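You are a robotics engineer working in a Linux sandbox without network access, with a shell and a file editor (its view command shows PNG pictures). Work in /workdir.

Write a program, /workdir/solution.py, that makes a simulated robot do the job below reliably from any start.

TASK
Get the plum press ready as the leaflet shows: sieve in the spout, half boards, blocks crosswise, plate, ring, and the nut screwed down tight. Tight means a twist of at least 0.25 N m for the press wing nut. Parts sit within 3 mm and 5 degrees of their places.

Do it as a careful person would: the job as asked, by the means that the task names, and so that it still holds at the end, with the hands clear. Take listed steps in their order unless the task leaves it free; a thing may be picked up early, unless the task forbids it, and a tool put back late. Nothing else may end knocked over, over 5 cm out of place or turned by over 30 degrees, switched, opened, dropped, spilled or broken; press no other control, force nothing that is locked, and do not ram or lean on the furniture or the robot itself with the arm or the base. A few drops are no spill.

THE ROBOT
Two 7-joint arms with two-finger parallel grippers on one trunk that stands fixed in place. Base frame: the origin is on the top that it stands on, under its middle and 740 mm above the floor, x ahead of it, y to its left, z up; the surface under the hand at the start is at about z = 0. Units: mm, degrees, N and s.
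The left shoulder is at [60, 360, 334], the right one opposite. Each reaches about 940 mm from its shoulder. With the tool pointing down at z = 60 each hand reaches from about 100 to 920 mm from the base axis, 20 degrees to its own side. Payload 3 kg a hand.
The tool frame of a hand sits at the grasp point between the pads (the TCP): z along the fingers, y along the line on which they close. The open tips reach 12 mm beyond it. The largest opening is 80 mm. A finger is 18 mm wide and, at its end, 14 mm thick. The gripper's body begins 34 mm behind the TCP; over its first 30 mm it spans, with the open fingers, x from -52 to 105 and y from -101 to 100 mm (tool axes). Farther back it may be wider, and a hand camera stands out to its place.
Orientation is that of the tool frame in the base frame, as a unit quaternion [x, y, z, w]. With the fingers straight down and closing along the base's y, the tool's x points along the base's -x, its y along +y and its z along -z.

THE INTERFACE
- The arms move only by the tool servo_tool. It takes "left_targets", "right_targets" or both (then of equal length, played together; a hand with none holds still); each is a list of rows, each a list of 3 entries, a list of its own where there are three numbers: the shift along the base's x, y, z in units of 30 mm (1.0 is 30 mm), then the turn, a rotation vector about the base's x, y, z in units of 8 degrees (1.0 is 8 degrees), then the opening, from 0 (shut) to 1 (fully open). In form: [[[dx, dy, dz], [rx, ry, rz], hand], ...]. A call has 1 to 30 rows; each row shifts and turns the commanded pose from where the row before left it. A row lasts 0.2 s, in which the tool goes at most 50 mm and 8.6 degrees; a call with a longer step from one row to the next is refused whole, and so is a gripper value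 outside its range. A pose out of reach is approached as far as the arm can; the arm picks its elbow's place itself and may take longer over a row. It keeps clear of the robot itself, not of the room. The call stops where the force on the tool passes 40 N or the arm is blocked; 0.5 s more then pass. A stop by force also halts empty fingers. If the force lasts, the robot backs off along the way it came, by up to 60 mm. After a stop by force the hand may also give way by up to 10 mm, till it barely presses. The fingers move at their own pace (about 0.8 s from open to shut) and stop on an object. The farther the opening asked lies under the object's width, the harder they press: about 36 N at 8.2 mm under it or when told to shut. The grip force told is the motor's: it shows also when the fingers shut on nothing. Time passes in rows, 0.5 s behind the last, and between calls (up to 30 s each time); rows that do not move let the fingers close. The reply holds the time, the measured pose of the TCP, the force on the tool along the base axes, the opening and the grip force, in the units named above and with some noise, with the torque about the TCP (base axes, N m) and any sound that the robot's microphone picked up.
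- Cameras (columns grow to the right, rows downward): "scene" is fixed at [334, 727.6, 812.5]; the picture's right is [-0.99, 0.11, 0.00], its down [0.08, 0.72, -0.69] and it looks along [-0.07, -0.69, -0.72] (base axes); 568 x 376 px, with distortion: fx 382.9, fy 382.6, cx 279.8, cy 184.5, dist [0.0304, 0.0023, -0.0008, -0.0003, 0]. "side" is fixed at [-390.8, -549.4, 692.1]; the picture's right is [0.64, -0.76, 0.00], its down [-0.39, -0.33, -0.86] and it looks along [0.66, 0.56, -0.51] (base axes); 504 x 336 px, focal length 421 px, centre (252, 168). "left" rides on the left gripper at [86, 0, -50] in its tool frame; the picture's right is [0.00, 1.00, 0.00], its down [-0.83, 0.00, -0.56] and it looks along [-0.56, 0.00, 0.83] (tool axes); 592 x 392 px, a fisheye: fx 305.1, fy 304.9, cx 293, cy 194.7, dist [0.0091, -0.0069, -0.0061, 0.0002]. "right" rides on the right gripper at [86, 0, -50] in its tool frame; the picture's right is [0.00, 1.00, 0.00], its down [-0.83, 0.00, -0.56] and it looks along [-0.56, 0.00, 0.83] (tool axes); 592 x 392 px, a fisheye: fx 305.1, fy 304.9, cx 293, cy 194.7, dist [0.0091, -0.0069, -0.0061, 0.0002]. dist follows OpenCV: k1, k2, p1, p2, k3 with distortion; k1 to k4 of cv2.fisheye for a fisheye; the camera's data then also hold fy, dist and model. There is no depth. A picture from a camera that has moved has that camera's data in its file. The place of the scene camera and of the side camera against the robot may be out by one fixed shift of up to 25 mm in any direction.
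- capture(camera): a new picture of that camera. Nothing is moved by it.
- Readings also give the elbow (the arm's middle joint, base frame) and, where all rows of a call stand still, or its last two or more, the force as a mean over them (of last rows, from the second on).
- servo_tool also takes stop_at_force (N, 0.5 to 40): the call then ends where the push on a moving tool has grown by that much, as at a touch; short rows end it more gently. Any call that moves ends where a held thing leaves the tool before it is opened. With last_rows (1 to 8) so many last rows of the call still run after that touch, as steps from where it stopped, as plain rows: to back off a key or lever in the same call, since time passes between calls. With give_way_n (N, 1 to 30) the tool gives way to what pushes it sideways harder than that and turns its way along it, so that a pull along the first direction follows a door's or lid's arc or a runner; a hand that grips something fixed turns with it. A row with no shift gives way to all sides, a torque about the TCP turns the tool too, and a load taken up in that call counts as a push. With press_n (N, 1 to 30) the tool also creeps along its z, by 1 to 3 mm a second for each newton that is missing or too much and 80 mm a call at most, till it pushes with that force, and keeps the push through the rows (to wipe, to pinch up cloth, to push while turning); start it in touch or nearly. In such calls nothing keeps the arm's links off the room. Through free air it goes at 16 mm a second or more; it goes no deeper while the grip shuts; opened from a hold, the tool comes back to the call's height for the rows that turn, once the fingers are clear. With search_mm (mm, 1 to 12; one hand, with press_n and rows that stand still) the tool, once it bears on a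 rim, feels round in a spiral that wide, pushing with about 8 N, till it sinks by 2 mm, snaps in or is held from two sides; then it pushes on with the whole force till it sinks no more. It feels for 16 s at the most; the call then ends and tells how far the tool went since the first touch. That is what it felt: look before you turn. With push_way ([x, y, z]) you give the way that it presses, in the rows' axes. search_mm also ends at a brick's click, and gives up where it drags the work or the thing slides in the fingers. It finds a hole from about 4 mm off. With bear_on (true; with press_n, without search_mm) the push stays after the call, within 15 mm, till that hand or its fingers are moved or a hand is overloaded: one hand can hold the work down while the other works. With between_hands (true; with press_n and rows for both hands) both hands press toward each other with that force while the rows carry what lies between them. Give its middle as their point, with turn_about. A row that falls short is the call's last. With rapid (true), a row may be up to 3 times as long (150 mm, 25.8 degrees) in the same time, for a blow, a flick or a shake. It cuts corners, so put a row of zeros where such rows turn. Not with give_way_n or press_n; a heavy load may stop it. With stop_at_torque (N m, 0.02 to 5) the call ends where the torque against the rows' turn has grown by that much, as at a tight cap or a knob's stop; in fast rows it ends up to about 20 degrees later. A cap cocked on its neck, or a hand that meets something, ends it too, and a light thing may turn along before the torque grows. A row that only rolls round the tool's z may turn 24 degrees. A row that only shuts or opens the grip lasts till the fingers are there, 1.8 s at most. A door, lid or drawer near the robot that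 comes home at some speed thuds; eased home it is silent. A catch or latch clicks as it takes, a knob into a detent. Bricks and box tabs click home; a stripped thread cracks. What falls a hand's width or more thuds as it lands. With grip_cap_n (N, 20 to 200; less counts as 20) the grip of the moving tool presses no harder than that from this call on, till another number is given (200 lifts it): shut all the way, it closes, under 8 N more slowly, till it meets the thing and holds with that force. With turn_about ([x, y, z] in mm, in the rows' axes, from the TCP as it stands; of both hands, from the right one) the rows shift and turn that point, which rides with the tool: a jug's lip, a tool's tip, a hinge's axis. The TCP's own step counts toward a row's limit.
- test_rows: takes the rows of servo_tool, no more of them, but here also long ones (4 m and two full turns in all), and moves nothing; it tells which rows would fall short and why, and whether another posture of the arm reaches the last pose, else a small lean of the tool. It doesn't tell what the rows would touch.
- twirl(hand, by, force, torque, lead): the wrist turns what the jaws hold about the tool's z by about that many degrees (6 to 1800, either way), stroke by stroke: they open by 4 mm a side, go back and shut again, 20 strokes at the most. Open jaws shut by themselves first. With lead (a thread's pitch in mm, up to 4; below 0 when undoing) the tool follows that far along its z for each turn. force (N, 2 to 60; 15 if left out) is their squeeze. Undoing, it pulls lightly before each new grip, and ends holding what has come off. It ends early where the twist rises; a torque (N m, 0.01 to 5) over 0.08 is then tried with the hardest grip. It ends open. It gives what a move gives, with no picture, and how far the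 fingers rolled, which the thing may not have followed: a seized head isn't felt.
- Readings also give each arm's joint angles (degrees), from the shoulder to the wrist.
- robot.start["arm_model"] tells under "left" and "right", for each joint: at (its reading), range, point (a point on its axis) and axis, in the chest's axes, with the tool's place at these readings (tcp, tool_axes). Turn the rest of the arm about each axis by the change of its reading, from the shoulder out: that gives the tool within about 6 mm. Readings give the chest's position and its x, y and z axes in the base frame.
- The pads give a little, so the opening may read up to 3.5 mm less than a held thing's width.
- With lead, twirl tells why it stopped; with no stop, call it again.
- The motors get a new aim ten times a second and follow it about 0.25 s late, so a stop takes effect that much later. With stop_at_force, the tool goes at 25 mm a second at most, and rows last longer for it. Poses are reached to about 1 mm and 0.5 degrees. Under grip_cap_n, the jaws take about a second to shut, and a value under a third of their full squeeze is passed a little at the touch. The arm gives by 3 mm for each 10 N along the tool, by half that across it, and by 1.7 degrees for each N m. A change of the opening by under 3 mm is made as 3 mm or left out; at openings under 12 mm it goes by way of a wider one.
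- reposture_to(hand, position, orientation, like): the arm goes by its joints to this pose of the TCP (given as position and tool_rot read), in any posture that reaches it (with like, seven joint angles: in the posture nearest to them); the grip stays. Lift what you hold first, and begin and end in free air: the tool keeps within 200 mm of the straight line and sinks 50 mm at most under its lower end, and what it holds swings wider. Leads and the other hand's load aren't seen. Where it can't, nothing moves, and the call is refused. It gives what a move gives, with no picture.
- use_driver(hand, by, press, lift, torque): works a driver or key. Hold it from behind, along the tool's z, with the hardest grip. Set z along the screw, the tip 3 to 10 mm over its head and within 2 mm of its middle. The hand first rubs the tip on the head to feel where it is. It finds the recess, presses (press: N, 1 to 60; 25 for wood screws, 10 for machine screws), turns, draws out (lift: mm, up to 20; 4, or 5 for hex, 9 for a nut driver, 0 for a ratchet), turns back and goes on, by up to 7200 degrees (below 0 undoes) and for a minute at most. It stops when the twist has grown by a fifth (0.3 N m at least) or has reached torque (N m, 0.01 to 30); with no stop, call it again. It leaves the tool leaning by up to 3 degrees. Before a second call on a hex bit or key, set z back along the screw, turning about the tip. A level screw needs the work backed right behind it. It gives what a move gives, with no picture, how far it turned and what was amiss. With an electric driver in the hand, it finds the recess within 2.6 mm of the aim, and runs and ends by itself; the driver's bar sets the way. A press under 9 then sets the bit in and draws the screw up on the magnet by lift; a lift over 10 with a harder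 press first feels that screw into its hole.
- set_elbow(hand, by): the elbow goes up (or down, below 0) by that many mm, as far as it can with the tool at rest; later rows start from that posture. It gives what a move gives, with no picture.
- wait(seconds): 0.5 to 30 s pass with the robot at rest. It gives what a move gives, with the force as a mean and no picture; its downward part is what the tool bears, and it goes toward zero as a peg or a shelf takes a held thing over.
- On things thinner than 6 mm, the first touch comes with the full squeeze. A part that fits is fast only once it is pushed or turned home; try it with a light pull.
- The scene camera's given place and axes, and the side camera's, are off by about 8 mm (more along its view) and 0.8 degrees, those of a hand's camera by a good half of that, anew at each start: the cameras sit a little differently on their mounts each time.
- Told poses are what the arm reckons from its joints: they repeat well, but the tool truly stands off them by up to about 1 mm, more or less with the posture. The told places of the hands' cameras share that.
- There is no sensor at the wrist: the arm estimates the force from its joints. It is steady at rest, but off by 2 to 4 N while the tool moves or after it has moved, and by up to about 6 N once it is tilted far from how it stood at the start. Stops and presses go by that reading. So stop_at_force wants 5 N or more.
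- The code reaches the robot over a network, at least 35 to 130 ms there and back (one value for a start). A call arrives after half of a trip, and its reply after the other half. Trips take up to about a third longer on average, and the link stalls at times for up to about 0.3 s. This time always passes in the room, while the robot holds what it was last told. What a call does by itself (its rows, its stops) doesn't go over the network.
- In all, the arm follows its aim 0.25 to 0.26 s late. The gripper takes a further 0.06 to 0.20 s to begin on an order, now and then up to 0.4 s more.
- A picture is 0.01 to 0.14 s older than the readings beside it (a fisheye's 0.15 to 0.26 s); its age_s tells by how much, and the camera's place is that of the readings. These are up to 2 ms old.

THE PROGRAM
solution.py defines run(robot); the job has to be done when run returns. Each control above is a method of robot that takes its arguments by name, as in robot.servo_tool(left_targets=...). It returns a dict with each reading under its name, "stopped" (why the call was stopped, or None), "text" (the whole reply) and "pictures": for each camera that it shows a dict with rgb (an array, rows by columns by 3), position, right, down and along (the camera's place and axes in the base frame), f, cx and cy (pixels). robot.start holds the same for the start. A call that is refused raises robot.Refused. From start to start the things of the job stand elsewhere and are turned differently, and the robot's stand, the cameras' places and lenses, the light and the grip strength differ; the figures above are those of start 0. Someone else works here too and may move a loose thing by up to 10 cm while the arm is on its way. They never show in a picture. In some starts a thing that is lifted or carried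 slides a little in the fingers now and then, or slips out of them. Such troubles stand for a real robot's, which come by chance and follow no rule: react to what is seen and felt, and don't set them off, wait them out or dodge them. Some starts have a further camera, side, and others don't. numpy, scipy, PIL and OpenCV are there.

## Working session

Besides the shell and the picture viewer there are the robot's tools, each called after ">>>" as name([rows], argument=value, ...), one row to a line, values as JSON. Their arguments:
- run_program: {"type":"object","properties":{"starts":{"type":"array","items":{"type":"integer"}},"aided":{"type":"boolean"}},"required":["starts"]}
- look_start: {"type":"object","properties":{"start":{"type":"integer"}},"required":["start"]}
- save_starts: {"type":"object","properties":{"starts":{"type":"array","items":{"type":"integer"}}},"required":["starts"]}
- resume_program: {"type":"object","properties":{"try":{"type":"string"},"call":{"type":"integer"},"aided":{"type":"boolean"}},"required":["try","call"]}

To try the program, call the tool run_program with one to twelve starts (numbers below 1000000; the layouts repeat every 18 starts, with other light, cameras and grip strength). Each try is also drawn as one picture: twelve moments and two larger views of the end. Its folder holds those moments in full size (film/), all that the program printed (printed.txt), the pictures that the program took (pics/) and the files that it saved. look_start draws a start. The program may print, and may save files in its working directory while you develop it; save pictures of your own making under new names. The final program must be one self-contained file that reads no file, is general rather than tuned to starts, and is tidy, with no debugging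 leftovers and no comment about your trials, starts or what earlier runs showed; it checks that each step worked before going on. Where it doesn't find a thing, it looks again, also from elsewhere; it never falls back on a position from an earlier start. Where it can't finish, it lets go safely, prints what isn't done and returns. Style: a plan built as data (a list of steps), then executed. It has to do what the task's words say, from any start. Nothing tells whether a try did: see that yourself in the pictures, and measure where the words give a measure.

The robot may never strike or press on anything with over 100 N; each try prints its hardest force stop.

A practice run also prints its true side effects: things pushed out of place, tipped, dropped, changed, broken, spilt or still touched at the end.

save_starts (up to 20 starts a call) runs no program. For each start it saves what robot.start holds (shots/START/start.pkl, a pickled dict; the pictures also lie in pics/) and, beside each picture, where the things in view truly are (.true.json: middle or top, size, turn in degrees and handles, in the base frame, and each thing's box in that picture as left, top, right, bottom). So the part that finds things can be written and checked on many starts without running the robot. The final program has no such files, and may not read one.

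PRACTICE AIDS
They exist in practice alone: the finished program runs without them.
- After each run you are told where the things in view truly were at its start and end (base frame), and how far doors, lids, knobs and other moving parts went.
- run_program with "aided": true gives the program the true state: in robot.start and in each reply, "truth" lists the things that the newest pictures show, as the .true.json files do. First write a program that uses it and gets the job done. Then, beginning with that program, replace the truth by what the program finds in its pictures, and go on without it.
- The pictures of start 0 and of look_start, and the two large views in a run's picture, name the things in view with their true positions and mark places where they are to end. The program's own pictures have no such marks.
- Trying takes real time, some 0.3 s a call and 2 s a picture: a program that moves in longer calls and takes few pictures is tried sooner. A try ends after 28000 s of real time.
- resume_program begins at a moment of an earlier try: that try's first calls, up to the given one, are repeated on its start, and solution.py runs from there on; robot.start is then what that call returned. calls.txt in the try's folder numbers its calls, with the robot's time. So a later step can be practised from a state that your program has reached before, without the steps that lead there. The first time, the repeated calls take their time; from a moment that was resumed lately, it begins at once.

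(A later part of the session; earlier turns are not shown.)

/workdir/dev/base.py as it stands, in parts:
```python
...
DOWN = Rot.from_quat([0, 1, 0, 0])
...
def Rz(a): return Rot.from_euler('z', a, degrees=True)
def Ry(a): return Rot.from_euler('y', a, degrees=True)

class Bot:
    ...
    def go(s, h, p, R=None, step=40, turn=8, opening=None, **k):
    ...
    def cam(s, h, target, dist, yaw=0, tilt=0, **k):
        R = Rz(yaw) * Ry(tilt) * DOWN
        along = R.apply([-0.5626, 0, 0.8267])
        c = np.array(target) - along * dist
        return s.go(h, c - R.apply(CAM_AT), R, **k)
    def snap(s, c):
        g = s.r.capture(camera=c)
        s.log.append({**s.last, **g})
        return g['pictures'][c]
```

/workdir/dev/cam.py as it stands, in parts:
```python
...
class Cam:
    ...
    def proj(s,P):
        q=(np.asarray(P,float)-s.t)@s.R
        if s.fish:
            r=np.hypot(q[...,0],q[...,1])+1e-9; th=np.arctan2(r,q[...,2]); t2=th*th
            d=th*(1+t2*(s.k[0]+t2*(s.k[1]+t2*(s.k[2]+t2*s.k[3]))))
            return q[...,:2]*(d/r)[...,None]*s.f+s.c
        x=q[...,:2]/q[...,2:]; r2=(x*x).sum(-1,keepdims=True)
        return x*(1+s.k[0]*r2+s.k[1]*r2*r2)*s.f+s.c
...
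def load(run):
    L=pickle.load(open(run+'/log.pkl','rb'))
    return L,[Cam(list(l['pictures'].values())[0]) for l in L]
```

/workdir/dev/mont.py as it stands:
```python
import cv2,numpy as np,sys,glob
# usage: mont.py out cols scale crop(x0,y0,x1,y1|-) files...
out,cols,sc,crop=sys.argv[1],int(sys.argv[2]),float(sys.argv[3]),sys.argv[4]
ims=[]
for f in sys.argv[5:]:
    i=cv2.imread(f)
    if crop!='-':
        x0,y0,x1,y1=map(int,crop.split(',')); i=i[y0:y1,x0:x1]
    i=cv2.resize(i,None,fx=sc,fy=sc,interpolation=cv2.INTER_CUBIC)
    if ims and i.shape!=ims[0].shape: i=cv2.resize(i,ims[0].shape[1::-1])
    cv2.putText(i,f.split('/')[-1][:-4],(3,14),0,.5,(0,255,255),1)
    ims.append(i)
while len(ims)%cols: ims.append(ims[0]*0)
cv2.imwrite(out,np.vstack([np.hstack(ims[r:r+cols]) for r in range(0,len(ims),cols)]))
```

View /workdir/tmp/m1.png

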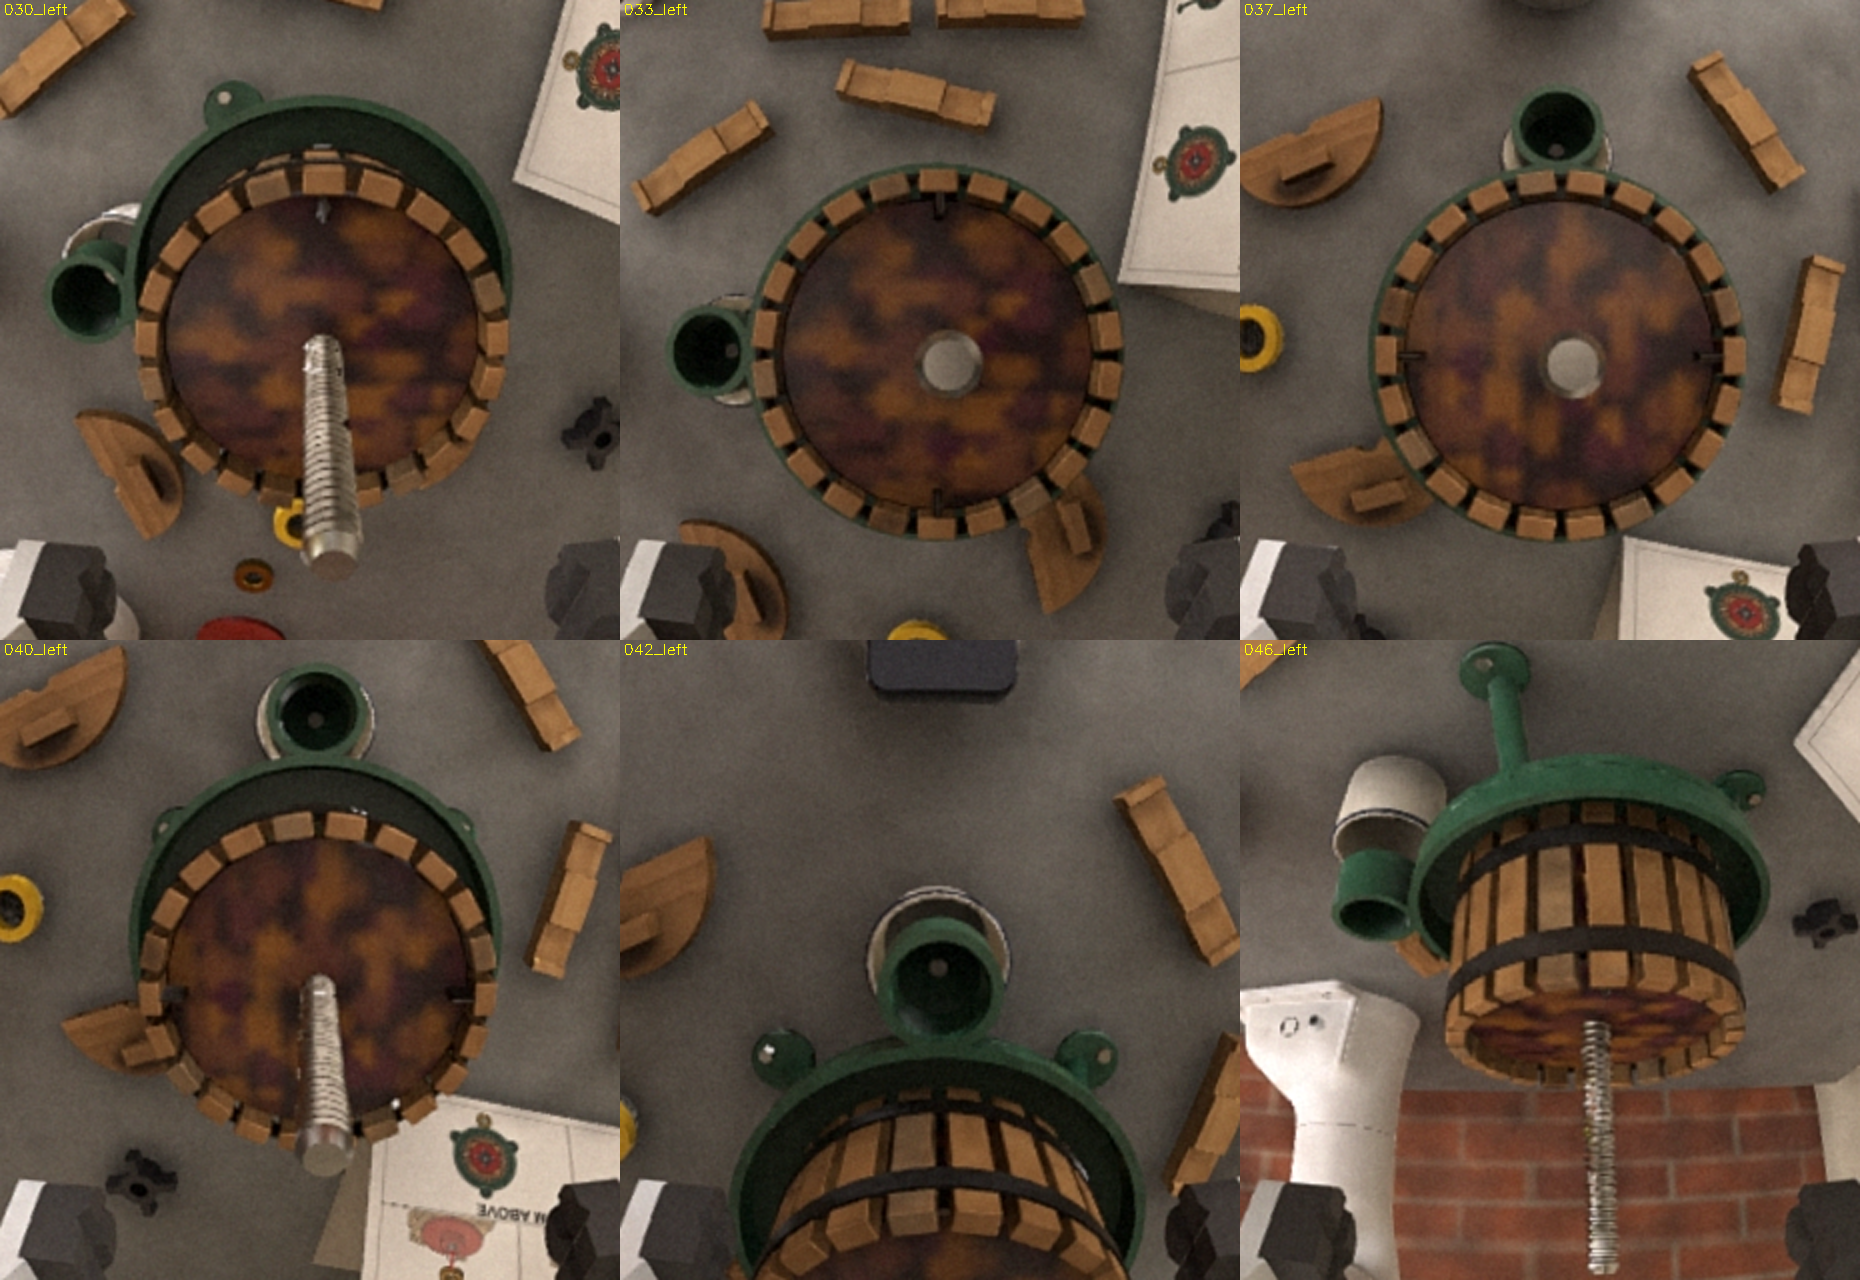

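View /workdir/tmp/m2.png

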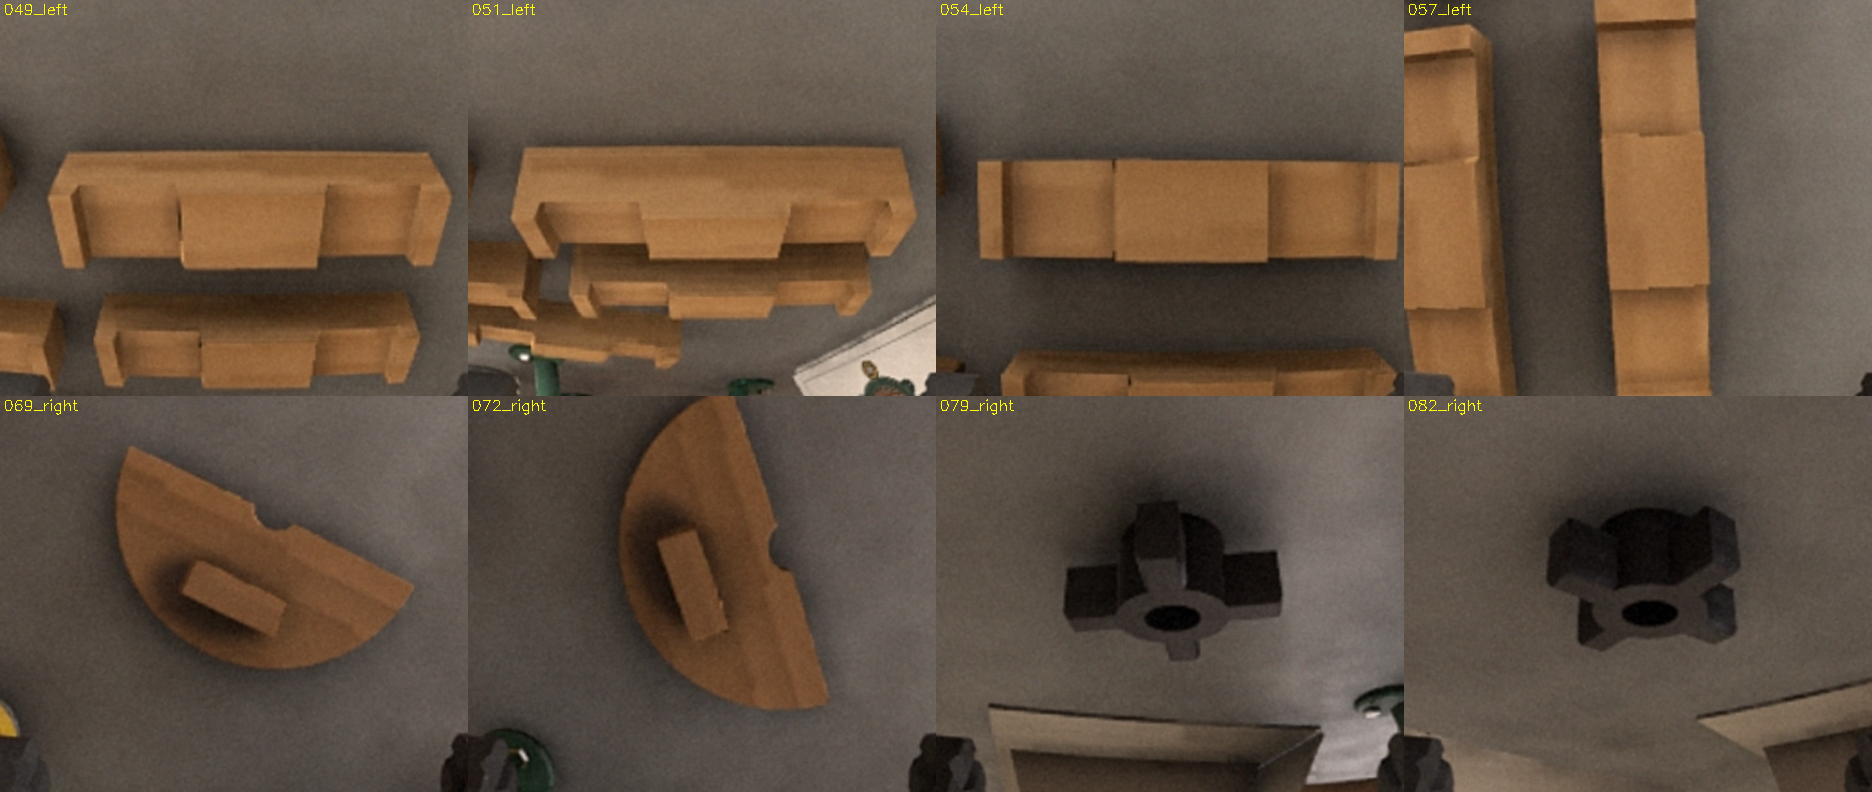

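```bash
cd /workdir
cat > dev/edge.py <<'EOF'
import numpy as np, cv2
from scipy.spatial.transform import Rotation as Rot

def pose(p=(0, 0, 0), yaw=0.0, tilt=0.0, roll=0.0):
    T = np.eye(4)
    T[:3, :3] = Rot.from_euler('ZYX', [yaw, tilt, roll], degrees=True).as_matrix(); T[:3, 3] = p
    return T
def twist(v):
    T = np.eye(4); T[:3, :3] = Rot.from_rotvec(v[3:6], degrees=True).as_matrix(); T[:3, 3] = v[:3]
    return T
def inv(T):
    U = np.eye(4); U[:3, :3] = T[:3, :3].T; U[:3, 3] = -T[:3, :3].T @ T[:3, 3]
    return U
def put(T, P): return P @ T[:3, :3].T + T[:3, 3]
def unit(v): return v / (np.linalg.norm(v, axis=-1, keepdims=True) + 1e-12)
def arc(r, a0=0, a1=None, at=(0, 0), n=40):
    a = np.radians(np.linspace(a0, a0 + 360, n, endpoint=False) if a1 is None else np.linspace(a0, a1, n))
    return np.c_[np.cos(a), np.sin(a)] * r + at
def rect(x0, x1, y0, y1, yaw=0):
    return np.array([[x0, y0], [x1, y0], [x1, y1], [x0, y1]], float) @ pose(yaw=yaw)[:2, :2].T

class Prism:
    def __init__(s, loops, z0, z1, at=np.eye(4), show='tbv'):
        s.loops, s.z0, s.z1, s.at, s.show = [np.array(l, float) for l in loops], z0, z1, at, show
        s.a = np.vstack(s.loops); s.e = np.vstack([np.roll(l, -1, 0) - l for l in s.loops])
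    def hides(s, P, eye):
        U = inv(s.at); P = put(U, P); D = put(U, eye) - P
        D = np.where(np.abs(D) < 1e-7, 1e-7, D)
        ta, tb = (s.z0 - P[:, 2]) / D[:, 2], (s.z1 - P[:, 2]) / D[:, 2]
        t0, t1 = np.maximum(np.minimum(ta, tb), 0), np.minimum(np.maximum(ta, tb), 1)
        out = np.zeros(len(P), bool); k = np.flatnonzero(t1 > t0)
        P, D, t0, t1 = P[k], D[k], t0[k, None], t1[k, None]
        wx, wy = s.a[:, 0] - P[:, :1], s.a[:, 1] - P[:, 1:2]
        den = D[:, :1] * s.e[:, 1] - D[:, 1:2] * s.e[:, 0] + 1e-15
        t = (wx * s.e[:, 1] - wy * s.e[:, 0]) / den; u = (wx * D[:, 1:2] - wy * D[:, :1]) / den
        cut = (u >= 0) & (u < 1) & (t > t0)
        out[k] = (cut.sum(1) % 2 == 1) | (cut & (t < t1)).any(1)
        return out
    def edges(s, step, counts=None):
        rows = []; up = np.array([0, 0, 1.]); s.counts = []
        def count(length):
            s.counts.append(counts[len(s.counts)] if counts else max(1, int(round(length / step)))); return s.counts[-1]
        for l in s.loops:
            e = np.roll(l, -1, 0) - l; d = np.c_[unit(e), np.zeros(len(e))]; n = np.cross(d, up)
            for i in range(len(l)):
                m = count(np.hypot(*e[i]))
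                for f in (np.arange(m) + .5) / m:
                    for c, z, k in (('t', s.z1, 1), ('b', s.z0, -1)):
                        if c in s.show: rows.append([[*(l[i] + f * e[i]), z], d[i], n[i], k * up])
                m = count(s.z1 - s.z0)
                if 'v' in s.show and np.cross(d[i - 1], d[i])[2] > 0:
                    for f in (np.arange(m) + .5) / m:
                        rows.append([[*l[i], s.z0 + f * (s.z1 - s.z0)], up, n[i - 1], n[i]])
        E = np.array(rows, float).reshape(-1, 4, 3) @ s.at[:3, :3].T
        E[:, 0] += s.at[:3, 3]
        return E

class Shape:
    def __init__(s, prisms, step=3.0, like=None):
        s.prisms = prisms
        E = np.vstack([p.edges(step, like.prisms[i].counts if like else None) for i, p in enumerate(prisms)])
        if like: s.keep = like.keep
        else:
            s.keep = np.ones(len(E), bool); smooth = (E[:, 2] * E[:, 3]).sum(1) > .9
            for a, b in ((1, 1), (1, -1), (-1, 1)):
                Q = E[:, 0] + .3 * (a * E[:, 2] + b * E[:, 3])
                s.keep &= ~s.hides(Q, Q + [1e-3, 2e-3, 1.5e-3]) | (smooth & (a != b))
        s.P, s.T, s.A, s.B = E[s.keep].transpose(1, 0, 2)
        s.smooth = (s.A * s.B).sum(1) > .9
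    def hides(s, P, eye):
        out = np.zeros(len(P), bool)
        for p in s.prisms: out |= p.hides(P, eye)
        return out
    def seen(s, T, eye, others=()):
        e = put(inv(T), eye); v = unit(e - s.P); fa, fb = (v * s.A).sum(1), (v * s.B).sum(1)
        k = np.flatnonzero(np.where(s.smooth, fa * fb < 0, np.maximum(fa, fb) > 0) & (np.abs((v * s.T).sum(1)) < .93))
        Q = s.P[k] + .3 * (s.A[k] + s.B[k]); ok = ~s.hides(Q, e)
        for shape, U in others:
            V = inv(U); ok &= ~shape.hides(put(V @ T, Q), put(V, eye))
        return k[ok], (fa * fb < 0)[k[ok]]

MIX = np.array([[.3, .35, .15], [.7, 0, -.7], [.4, -.8, .4]], np.float32)
def features(rgb): return rgb.astype(np.float32) @ MIX.T
def probe(F, uv, n, reach):
    s = np.arange(-reach - 1.5, reach + 1.51, .5); t = n[:, ::-1] * [1, -1]
    prof = 0
    for k in (-1, 0, 1):
        X = (uv[:, None] + s[:, None] * n[:, None] + k * t[:, None]).astype(np.float32)
        prof = prof + cv2.remap(F, X, None, cv2.INTER_CUBIC, borderMode=cv2.BORDER_REPLICATE) / 3
    g = np.linalg.norm(prof[:, 4:] + prof[:, 3:-1] - prof[:, 1:-3] - prof[:, :-4], axis=2) / 2; s = s[2:-2]
    peak = (g[:, 1:-1] >= g[:, :-2]) & (g[:, 1:-1] > g[:, 2:])
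    w = peak * g[:, 1:-1] / (1 + (s[1:-1] / (.6 * reach)) ** 2)
    j = w.argmax(1) + 1; i = np.arange(len(j)); a, b, c = g[i, j - 1], g[i, j], g[i, j + 1]
    return s[j] + .25 * np.clip((a - c) / (a - 2 * b + c - 1e-6), -1, 1), b * peak.any(1)
def measure(cam, F, shape, T, reach, others=()):
    k, sil = shape.seen(T, cam.t, others)
    uv = cam.proj(put(T, shape.P[k])); t = unit(cam.proj(put(T, shape.P[k] + .3 * shape.T[k])) - uv); n = t[:, ::-1] * [1, -1]
    ok = (uv > 6).all(1) & (uv < np.array(F.shape[1::-1]) - 6).all(1) & (np.linalg.norm(uv - cam.c, axis=1) < 300)
    k, uv, n = k[ok], uv[ok], n[ok]
    if not len(k): return k, uv, n, np.zeros(0)
    d, g = probe(F, uv, n, reach)
    return k, uv + d[:, None] * n, n, g
def draw(cam, items, sc=3, box=None, others=()):
    im = cv2.resize(cam.rgb[..., ::-1], None, fx=sc, fy=sc, interpolation=cv2.INTER_CUBIC); al = []
    for shape, T in items:
        k, _ = shape.seen(T, cam.t, others); uv = (cam.proj(put(T, shape.P[k])) + .5) * sc - .5; al.append(uv)
        for u in uv: cv2.circle(im, tuple(np.round(u * 8).astype(int)), 7, (255, 255, 0), -1, cv2.LINE_AA, 3)
    if box:
        al = np.vstack(al); c = ((al.min(0) + al.max(0)) / 2); im = cv2.getRectSubPix(im, box, tuple(map(float, c)))
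    return im
EOF
cat > dev/dims.py <<'EOF'
import sys; sys.path.insert(0,'dev')
from cam import Cam, load
from edge import *
from scipy.optimize import least_squares
np.set_printoptions(suppress=True,linewidth=200,precision=2)
def press(d,like=None):
    return Shape([Prism([rect(d['ri'],d['ro'],-d['sw'],d['sw'],90+k*360/22) for k in range(22)],140,d['top'],show='t'),
      Prism([arc(d['ro']-.5)],90,d['plum'],show=''),
      Prism([arc(d['tro'],n=90),arc(d['tri'],n=90)[::-1]],d['tz0'],d['tz1'],show='t'),
      Prism([arc(d['spo'],at=(-d['spx'],0)),arc(d['spi'],at=(-d['spx'],0))[::-1]],d['spz0'],d['spz1'],show='tv'),
      Prism([arc(d['sr'],n=32)],d['plum'],d['sz'],show='v'),
      Prism([arc(d['sr2'],n=16)],d['sz'],d['sz2'],show='t'),
      ],like=like)
def block(d,like=None):
    L,a,b,h,n=52,d['ba'],d['bb'],22,d['bn']
    return Shape([Prism([[(-L,0),(L,0),(L,h),(b,h),(b,n),(a,n),(a,h),(-a,h),(-a,n),(-b,n),(-b,h),(-L,h)]],-12,12,pose(roll=90))],like=like)
def board(d,like=None):
    a=np.degrees(np.arcsin(d['hg']/d['hr'])); b=np.degrees(np.arcsin(d['hg']/d['hn']))
    return Shape([Prism([np.vstack([arc(d['hr'],a-90,90-a),arc(d['hn'],90-b,b-90,n=7)])],0,d['ht']),
       Prism([rect(d['hx0'],d['hx1'],-d['hl'],d['hl'])],d['ht'],28)],like=like)
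def plate(d,like=None):
    return Shape([Prism([arc(45,n=60)],0,d['pt']),Prism([arc(d['ph']),arc(d['pi'],n=20)[::-1]],d['pt'],21)],like=like)
def ring(d,like=None):
    return Shape([Prism([arc(17),arc(d['rr'],n=20)[::-1]],0,9)],like=like)
def sieve(d,like=None):
    return Shape([Prism([arc(22),arc(d['vi'])[::-1]],d['vz'],29),Prism([arc(d['vr'])],0,d['vz'],show='')],like=like)
def nut(d,like=None):
    return Shape([Prism([arc(d['nr']),arc(d['ni'],n=20)[::-1]],0,24),Prism([rect(d['nr']-1.5,29,-d['nw'],d['nw'],90*k) for k in range(4)],d['nz'],d['nz1'])],like=like)
D=dict(ri=64,ro=72,sw=7.3,top=175,plum=164,tro=95,tri=90,tz0=80,tz1=100,spo=25,spi=19.5,spx=117,spz0=65,spz1=100,sr=7,sz=277,sr2=5,sz2=280,
  ba=19,bb=46,bn=18,hg=3,hr=60.5,hn=9,ht=12,hx0=30,hx1=42,hl=17,pt=8,ph=18,pi=8,rr=8,vi=14,vz=17,vr=17,nr=14,ni=7,nw=4.5,nz=8,nz1=23.9)
L4,C4=load('runs/004_start0'); L5,C5=load('runs/005_start0')
V=[('left',c) for c in C4[13:19]+C5[9:20]]+[('right',c) for c in C4[19:]+C5[20:]]
O=[(press,[300,0,0]),(board,[169-30,-170-10,19]),(board,[388-30,-116-9,17]),(block,[140,132,33]),(block,[231,238,0]),(block,[224,303,9]),(block,[288,172,-15]),(block,[354,246,3]),(block,[347,301,3]),
 (plate,[230,-385,0]),(ring,[248,-282,0]),(sieve,[291,-204,0]),(nut,[515,-136,7])]
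if __name__=='__main__':
    from cam import tri
    a=[c for h,c in V]
    ims=[draw(a[i],[(f(D),pose([x[0],x[1],0],x[2])) for f,x in O],1.6) for i in (0,2,7,12)]
    cv2.imwrite('tmp/m0.png',np.vstack([np.hstack(ims[:2]),np.hstack(ims[2:])]))
EOF
time python3 dev/dims.py
```

```text
real	0m1.152s
user	0m1.009s
sys	0m0.195s
```

View /workdir/tmp/m0.png

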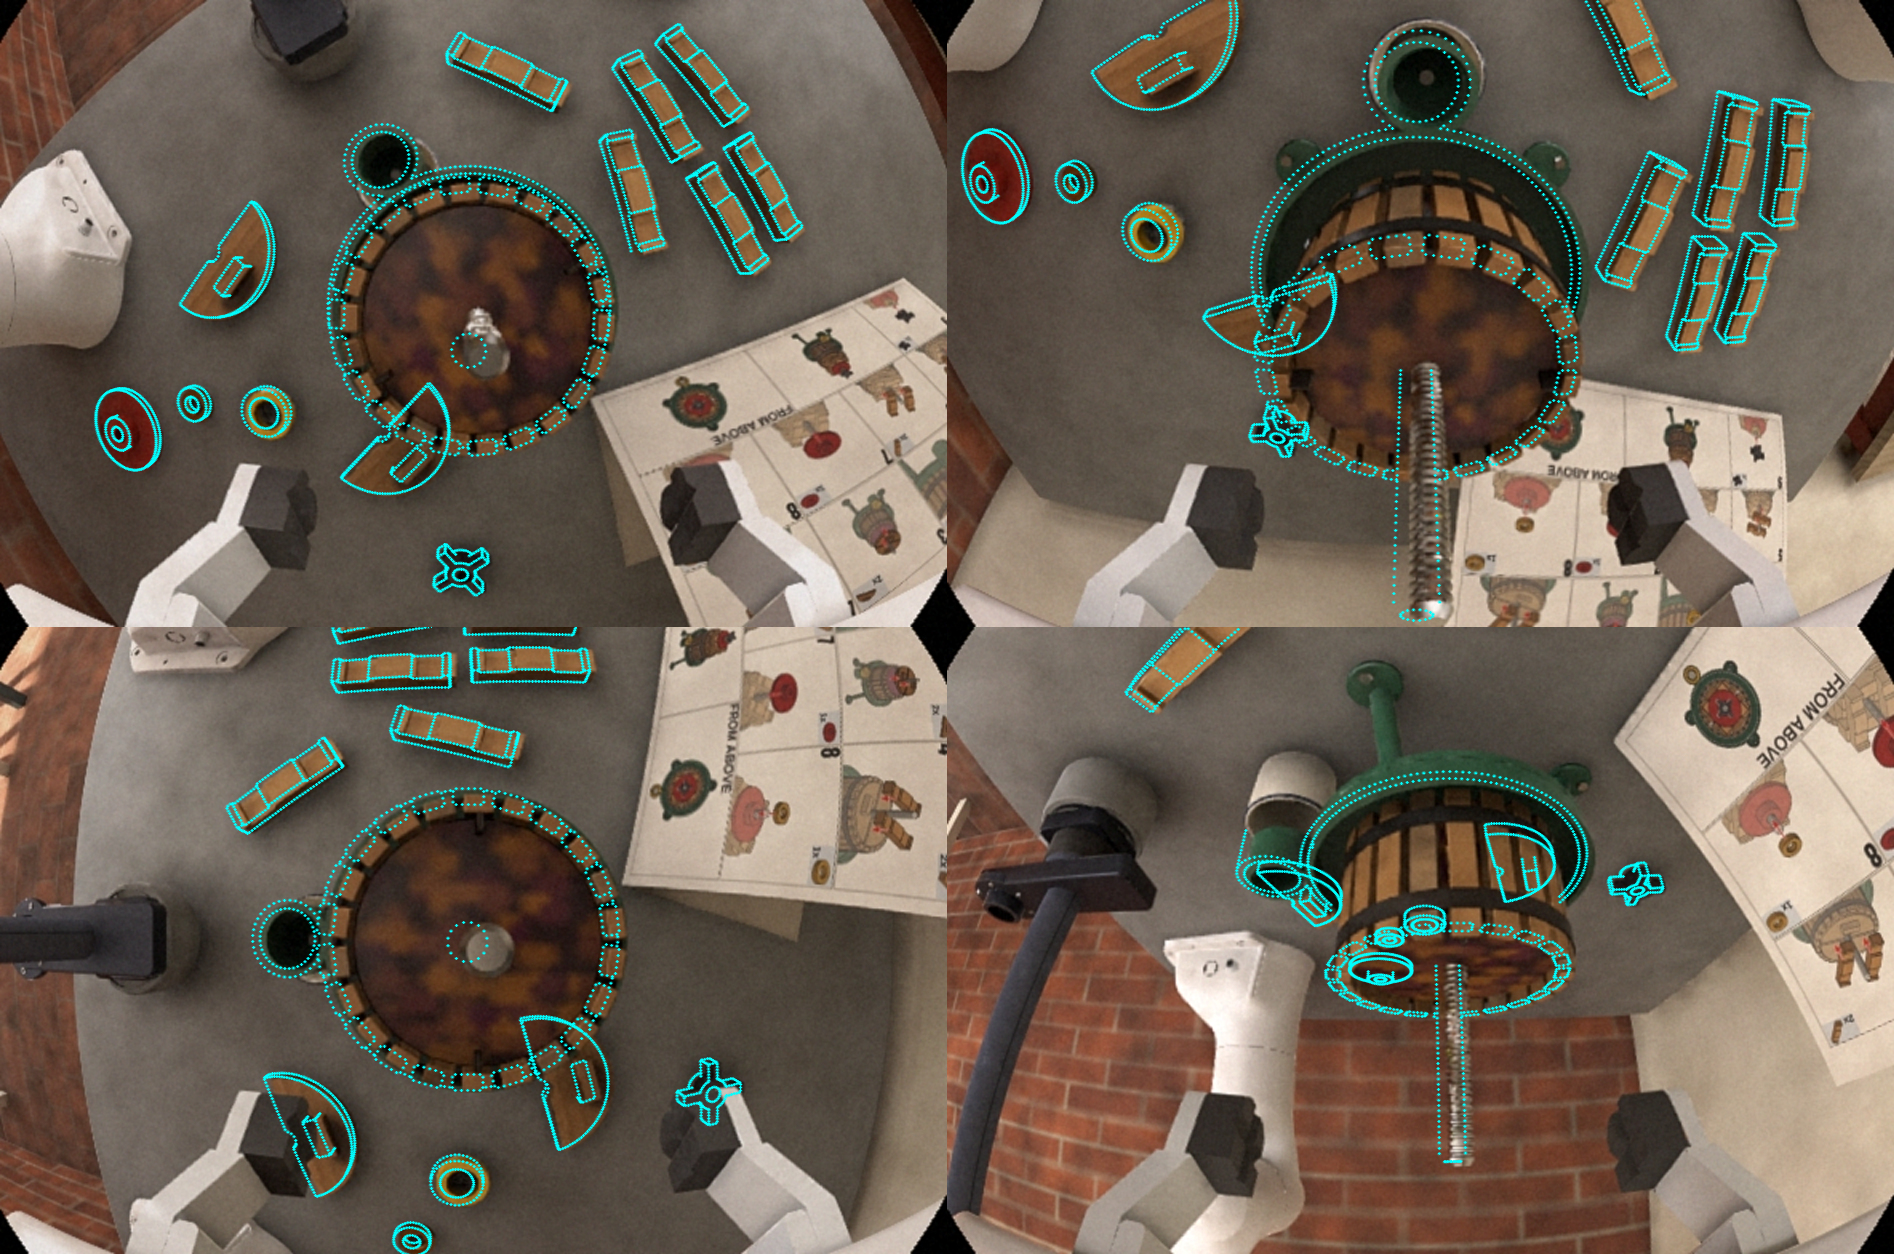

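```bash
cd /workdir; cat > dev/dims2.py <<'EOF'
from dims import *
import pickle
def fingers(w):
    ps=[]
    for s in (0,180):
        ps.append(Prism([[(w/2-1,14),(w/2+16,14),(w/2+16,-7),(w/2+28,-25),(w/2+28,-36),(w/2+9,-36),(w/2+9,-22),(w/2-1,-8)]],-12,12,pose(yaw=90+s,roll=90),show=''))
    ps.append(Prism([rect(-28,28,-104,104)],-100,-33,show='t'))
    return Shape(ps)
FING=fingers(80)
CAMT=np.eye(4); CAMT[:3,:3]=np.array([[0,1,0],[-.8267,0,-.5626],[-.5626,0,.8267]]).T; CAMT[:3,3]=[86,0,-50]
def toolof(c):
    T=np.eye(4); T[:3,:3]=c.R0; T[:3,3]=c.t0; return T@inv(CAMT)
def solve(V,O,D,cal,free,reaches,perview=False):
    F=[features(c.rgb) for h,c in V]; X=[np.array(x,float) for f,x in O]; pv=np.zeros((len(V),6))
    for reach in reaches:
        S={f:f(D) for f,_ in O}; dS={f:{} for f in S}
        for f in S:
            for k in free:
                dP=(f({**D,k:D[k]+.01},S[f]).P-S[f].P)/.01
                if np.abs(dP).max()>0: dS[f][k]=dP
        n=12+3*len(O)+len(free)+6*len(V); H=np.zeros((n,n)); g=np.zeros(n); stat={}
        Ts=[pose([x[0],x[1],0],x[2]) for x in X]
        for vi,(h,c) in enumerate(V):
            cc=cal[h]+pv[vi]
            for oi,(f,_) in enumerate(O):
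                c.set(cc)
                if np.linalg.norm(c.t-Ts[oi][:3,3])>(450 if oi==0 else 330): continue
                k,uv,nn,st=measure(c,F[vi],S[f],Ts[oi],reach,[(FING,toolof(c))]+[(S[O[j][0]],Ts[j]) for j in range(len(O)) if j!=oi and (j==0 or np.linalg.norm(X[j][:2]-X[oi][:2])<120)])
                if len(k)<20: continue
                P=S[f].P[k]; res=lambda W:((c.proj(W)-uv)*nn).sum(1)
                r=res(put(Ts[oi],P)); J={}
                for j in range(3):
                    x=X[oi].copy(); x[j]+=.01; J[12+3*oi+j]=(res(put(pose([x[0],x[1],0],x[2]),P))-r)/.01*(j<2 or f not in (plate,ring,sieve))
                for kk,dP in dS[f].items(): J[12+3*len(O)+free.index(kk)]=(res(put(Ts[oi],P+.01*dP[k]))-r)/.01
                for j in range(6):
                    c.set(cc+np.eye(6)[j]*.01); J[6*(h=='right')+j]=J[12+3*len(O)+len(free)+6*vi+j]=(res(put(Ts[oi],P))-r)/.01
                w=np.clip((st-4)/15,0,1)/(1+(r/(.25*reach))**2)
                I=list(J); A=np.array([J[i] for i in I]).T
                H[np.ix_(I,I)]+=A.T@(A*w[:,None]); g[I]+=A.T@(w*r)
                stat.setdefault(f.__name__,[]).append(r[st>10])
        pri=np.r_[np.ones(n-6*len(V))*.01,np.tile([10,10,10,400,400,400],len(V))*(1 if perview else 1e5)]
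        g[n-6*len(V):]+=pri[n-6*len(V):]*pv.ravel()
        d=-np.linalg.solve(H+np.diag(pri),g)
        cal['left']+=d[:6]; cal['right']+=d[6:12]
        for i in range(len(O)): X[i]+=d[12+3*i:15+3*i]
        for i,k in enumerate(free): D[k]+=d[12+3*len(O)+i]
        pv+=d[n-6*len(V):].reshape(-1,6)
    print(cal,{k:round(float(np.median(np.abs(np.concatenate(v)))),2) for k,v in stat.items()})
    for vi,(h,c) in enumerate(V): c.set(cal[h]+pv[vi])
    return [(f,x) for (f,_),x in zip(O,X)],pv
if __name__=='__main__':
    cal={'left':np.array([-3.,0,0,0,0,0]),'right':np.zeros(6)}
    O,_=solve(V,O,D,cal,[],[8,8,6,6,5,4])
    O,_=solve(V,O,D,cal,list(D),[5,4,4,3,3,3])
    O,pv=solve(V,O,D,cal,list(D),[3,2,2,2,2],True)
    print({k:round(float(v),2) for k,v in D.items()}); print([(f.__name__,np.round(x,1).tolist()) for f,x in O]); print(pv.std(0))
    pickle.dump((D,[x for f,x in O],cal,pv),open('tmp/dims.pkl','wb'))
EOF
cd /workdir; time PYTHONPATH=dev python3 dev/dims2.py
```

```text
Traceback (most recent call last):
  File "/workdir/dev/dims2.py", line 1, in <module>
    from dims import *
  File "/workdir/dev/dims.py", line 2, in <module>
    from cam import Cam, load
  File "/workdir/dev/cam.py", line 1, in <module>
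    import numpy as np, cv2, pickle
ModuleNotFoundError: No module named 'cv2'

real	0m0.086s
user	0m0.127s
sys	0m0.015s
```

```bash
cd /workdir; time python3 dev/dims2.py
```

```text
{'left': array([-4.58, -4.01, -0.91, -0.53, -0.06, -0.31]), 'right': array([-2.36,  4.95, -0.52,  0.14, -0.14,  0.11])} {'press': 1.02, 'block': 0.56, 'board': 0.75, 'plate': 0.6, 'ring': 1.09, 'sieve': 0.72, 'nut': 1.42}
{'left': array([-4.69, -2.89, -0.38, -0.15, -0.03, -0.14]), 'right': array([-2.9 ,  5.51, -0.45,  0.18,  0.03,  0.11])} {'press': 0.43, 'block': 0.39, 'board': 0.48, 'plate': 0.44, 'ring': 0.59, 'sieve': 0.3, 'nut': 0.35}
{'left': array([-4.47, -2.51, -0.23, -0.07, -0.07, -0.19]), 'right': array([-2.84,  4.33, -0.39, -0.14, -0.02,  0.25])} {'press': 0.19, 'block': 0.17, 'board': 0.19, 'plate': 0.15, 'ring': 0.23, 'sieve': 0.12, 'nut': 0.23}
{'ri': 62.07, 'ro': 70.76, 'sw': 7.14, 'top': 174.35, 'plum': 164.27, 'tro': 95.65, 'tri': 90.53, 'tz0': 80.0, 'tz1': 101.87, 'spo': 23.94, 'spi': 19.21, 'spx': 116.72, 'spz0': 64.85, 'spz1': 101.77, 'sr': 6.92, 'sz': 277.74, 'sr2': 5.05, 'sz2': 280.65, 'ba': 18.1, 'bb': 45.83, 'bn': 17.01, 'hg': 3.12, 'hr': 60.16, 'hn': 9.03, 'ht': 13.64, 'hx0': 29.99, 'hx1': 42.92, 'hl': 17.4, 'pt': 6.63, 'ph': 18.02, 'pi': 7.88, 'rr': 8.57, 'vi': 13.81, 'vz': 17.79, 'vr': 17.0, 'nr': 15.1, 'ni': 7.48, 'nw': 4.74, 'nz': 8.14, 'nz1': 23.16}
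[('press', [300.1, 0.3, 0.0]), ('board', [139.3, -179.7, 18.7]), ('board', [358.3, -124.5, 16.8]), ('block', [140.7, 132.0, 33.2]), ('block', [231.2, 238.0, -0.1]), ('block', [224.5, 302.9, 9.4]), ('block', [288.0, 171.9, -15.0]), ('block', [354.0, 246.5, 3.1]), ('block', [347.6, 301.4, 3.2]), ('plate', [230.1, -384.4, 0.0]), ('ring', [248.0, -281.2, 0.0]), ('sieve', [291.3, -203.6, 0.0]), ('nut', [515.7, -135.6, 7.3])]
[0.31 0.3  0.23 0.03 0.07 0.07]
real	0m25.084s
user	0m24.963s
sys	0m0.231s
```

```bash
cd /workdir
cat > dev/v1.py <<'EOF'
from dims2 import *
D,X,cal,pv=pickle.load(open('tmp/dims.pkl','rb'))
for vi,(h,c) in enumerate(V): c.set(cal[h]+pv[vi])
a=[c for h,c in V]
it=lambda i:[(O[i][0](D),pose([X[i][0],X[i][1],0],X[i][2]))]
ribs=Shape([Prism([rect(52,62,-2,2,90),rect(52,62,-2,2,-90)],164,174),Prism([arc(61.5)],100,164,show='t')])
P=it(0)[0][1]
rib=lambda s:[(Shape([Prism([rect(52,62,-2,2,s)],164,174)],1.5),P)]
print(len(a))
def gam(im): return (255*(im/255.)**.6).astype(np.uint8)
def raw(c,P,sc,box):
    im=cv2.resize(c.rgb[...,::-1],None,fx=sc,fy=sc,interpolation=cv2.INTER_CUBIC); return cv2.getRectSubPix(im,box,tuple(map(float,(c.proj(P)+.5)*sc)))
ims=[gam(draw(a[i],rib(s),6,(400,330))) for i,s in ((2,-90),(3,-90),(10,90),(7,90))]
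ims+=[gam(raw(a[i],put(P,np.array([0,s*57,169.])),6,(400,330))) for i,s in ((2,-1),(3,-1),(10,1),(7,1))]
ims+=[gam(draw(a[i],it(o),3,(400,330))) for i,o in ((22,11),(29,11),(31,12),(28,1))]
cv2.imwrite('tmp/m0.png',np.vstack([np.hstack(ims[r:r+4]) for r in (0,4,8)]))
EOF
python3 dev/v1.py; python3 - <<'EOF'
import cv2,numpy as np
ims=[]
for s in (0,3,6,9):
    i=cv2.imread(f'shots/{s}/pics/000_right.png')[245:392,50:230]
    ims.append((255*(cv2.resize(i,None,fx=2.5,fy=2.5,interpolation=cv2.INTER_CUBIC)/255.)**.6).astype(np.uint8))
cv2.imwrite('tmp/m1.png',np.hstack(ims))
EOF
```

```text
33
```

View /workdir/tmp/m0.png

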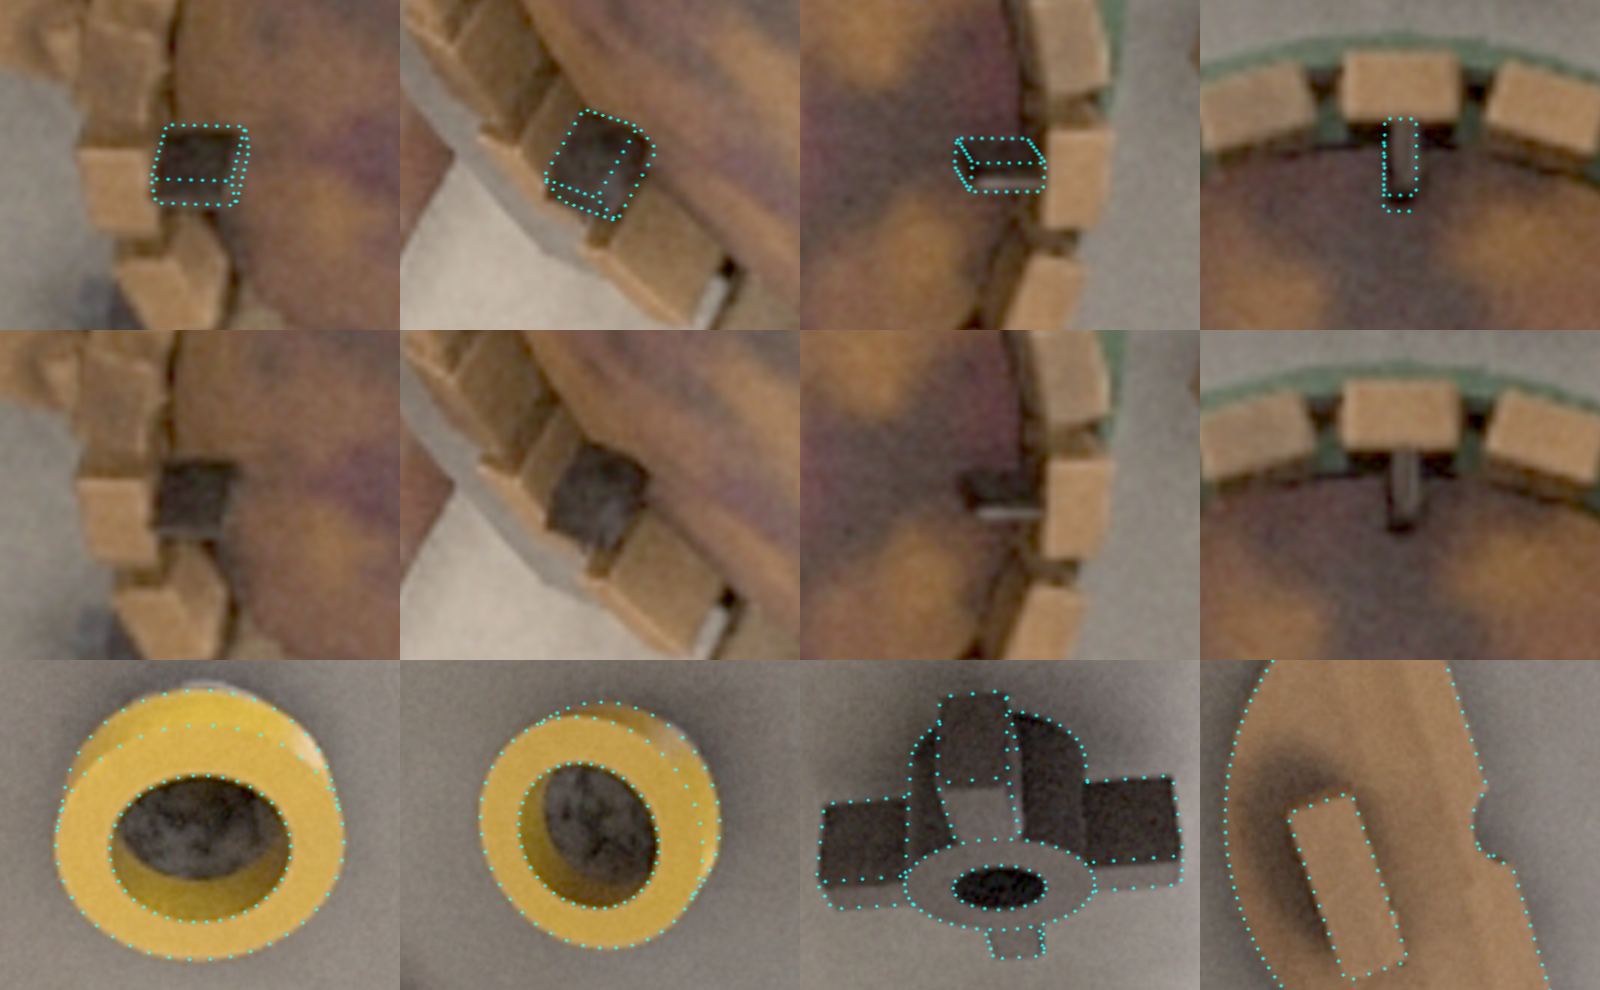

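View /workdir/tmp/m1.png

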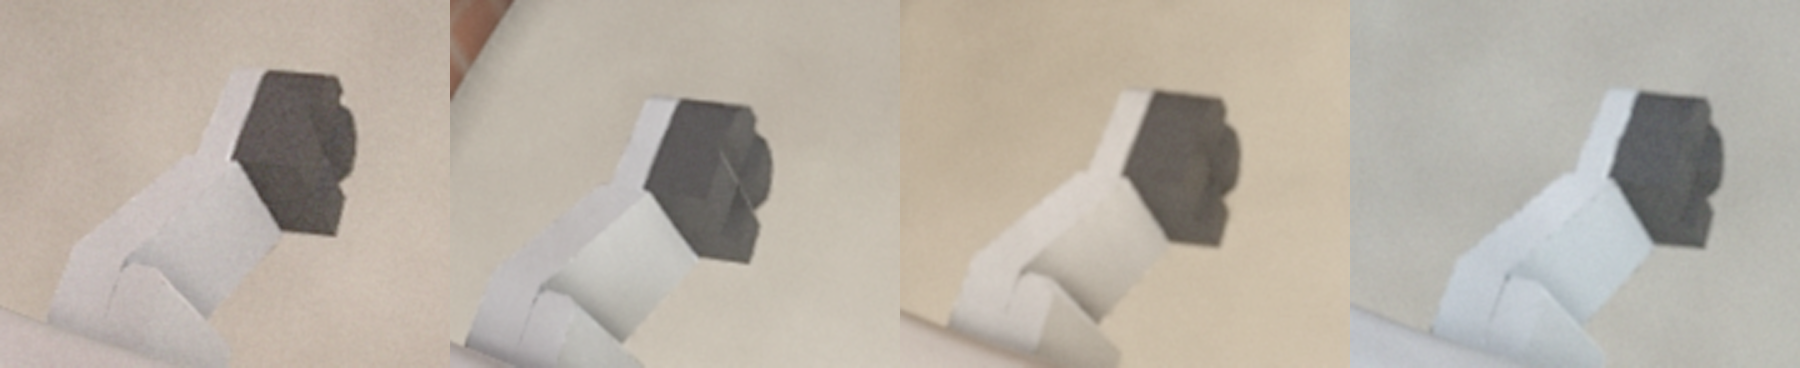

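```bash
cd /workdir; cat > dev/v2.py <<'EOF'
from dims2 import *
D,X,cal,pv=pickle.load(open('tmp/dims.pkl','rb'))
for vi in (1,2,12):
    h,c=V[vi]; c.set(cal[h]+pv[vi]); z=np.arange(180,270,.25); d=unit(c.t[:2]-[300,0])*7
    p=cv2.remap(c.rgb[...,1].astype(np.float32),c.proj(np.c_[z*0+300+d[0],z*0+d[1],z])[None].astype(np.float32),None,cv2.INTER_CUBIC)[0]; p-=p.mean()
    ps=np.arange(1.5,6,.02); print(ps[np.argmax([abs((p*np.exp(2j*np.pi*z/k)).sum()) for k in ps])])
EOF
python3 dev/v2.py
cat > dev/ex3.py <<'EOF'
def show(tag, r, h='right'):
    t = [l for l in r['text'].split('\n') if not l.startswith(('left', 'chest', 'right_elbow') if h == 'right' else ('right', 'chest'))]
    print(tag, '|', '; '.join(t), '|', [k for k in r if not k.startswith(('left', 'right', 'chest'))])
def run(robot):
    b = Bot(robot)
    def rep(p, R, like):
        try:
            b.last = robot.reposture_to(hand='right', position=list(p), orientation=list(R.as_quat()), like=like); show('rep', b.last)
        except robot.Refused as e: print('refused', e)
    def test(p, R):
        r = robot.test_rows(right_targets=b.rows('right', p, R, 15)); print('test', r)
    rep([230, -385, 120], Ry(25) * DOWN, [-40, -5, 40, 172, -20, 40, 10])
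    test([230, -385, 22], Ry(25) * DOWN)
    test([160, -385, 22], Ry(25) * DOWN)
    rep([230, -385, 120], DOWN, [-70, 21, 38, 172, -125, 16, 92])
    test([230, -385, 22], DOWN)
    rep([515, -136, 120], Rz(7) * DOWN, [25, 10, 0, 140, 0, 30, 20])
    b.go('right', [515.6, -135.7, 60], Rz(7) * DOWN); b.snap('right')
    b.go('right', [515.6, -135.7, 17], Rz(7) * DOWN, step=15); b.snap('right')
    b.last = robot.servo_tool(right_targets=[[[0, 0, 0], [0, 0, 0], 0]]); b.open['right'] = 0; show('grip', b.last); b.snap('right')
    b.go('right', [515.6, -135.7, 330], Rz(7) * DOWN); b.snap('right')
    b.go('right', [300, 0, 310], DOWN); b.snap('right')
    b.go('right', [300, 0, 280], DOWN, step=3, stop_at_force=6); show('down', b.last); b.snap('right')
    b.last = robot.twirl(hand='right', by=360, force=20, torque=.35, lead=3); show('twirl', b.last); b.snap('right')
    print([t for t in b.log[-1]['truth'] if 'nut' in t['name']])
    b.last = robot.twirl(hand='right', by=720, force=20, torque=.35, lead=3); show('twirl', b.last); b.snap('right')
    print([t for t in b.log[-1]['truth'] if 'nut' in t['name']])
    p, R = b.pose('right')
    b.go('right', p + [0, 0, 70], R, opening=1); b.snap('right')
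    b.go('right', [330, -220, 340], DOWN)
    b.go('right', [291.3, -203.6, 100], Rz(-20) * DOWN)
    b.go('right', [291.3, -203.6, 31], Rz(-20) * DOWN, step=15)
    b.last = robot.servo_tool(right_targets=[[[0, 0, 0], [0, 0, 0], 0]]); b.open['right'] = 0; show('grip', b.last); b.snap('right')
    b.go('right', [330, -220, 300], DOWN); b.snap('right')
    pickle.dump(b.log, open('log.pkl', 'wb'))
EOF
cat dev/base.py dev/ex3.py > solution.py
```

```text
3.980000000000002
3.980000000000002
4.620000000000003
```

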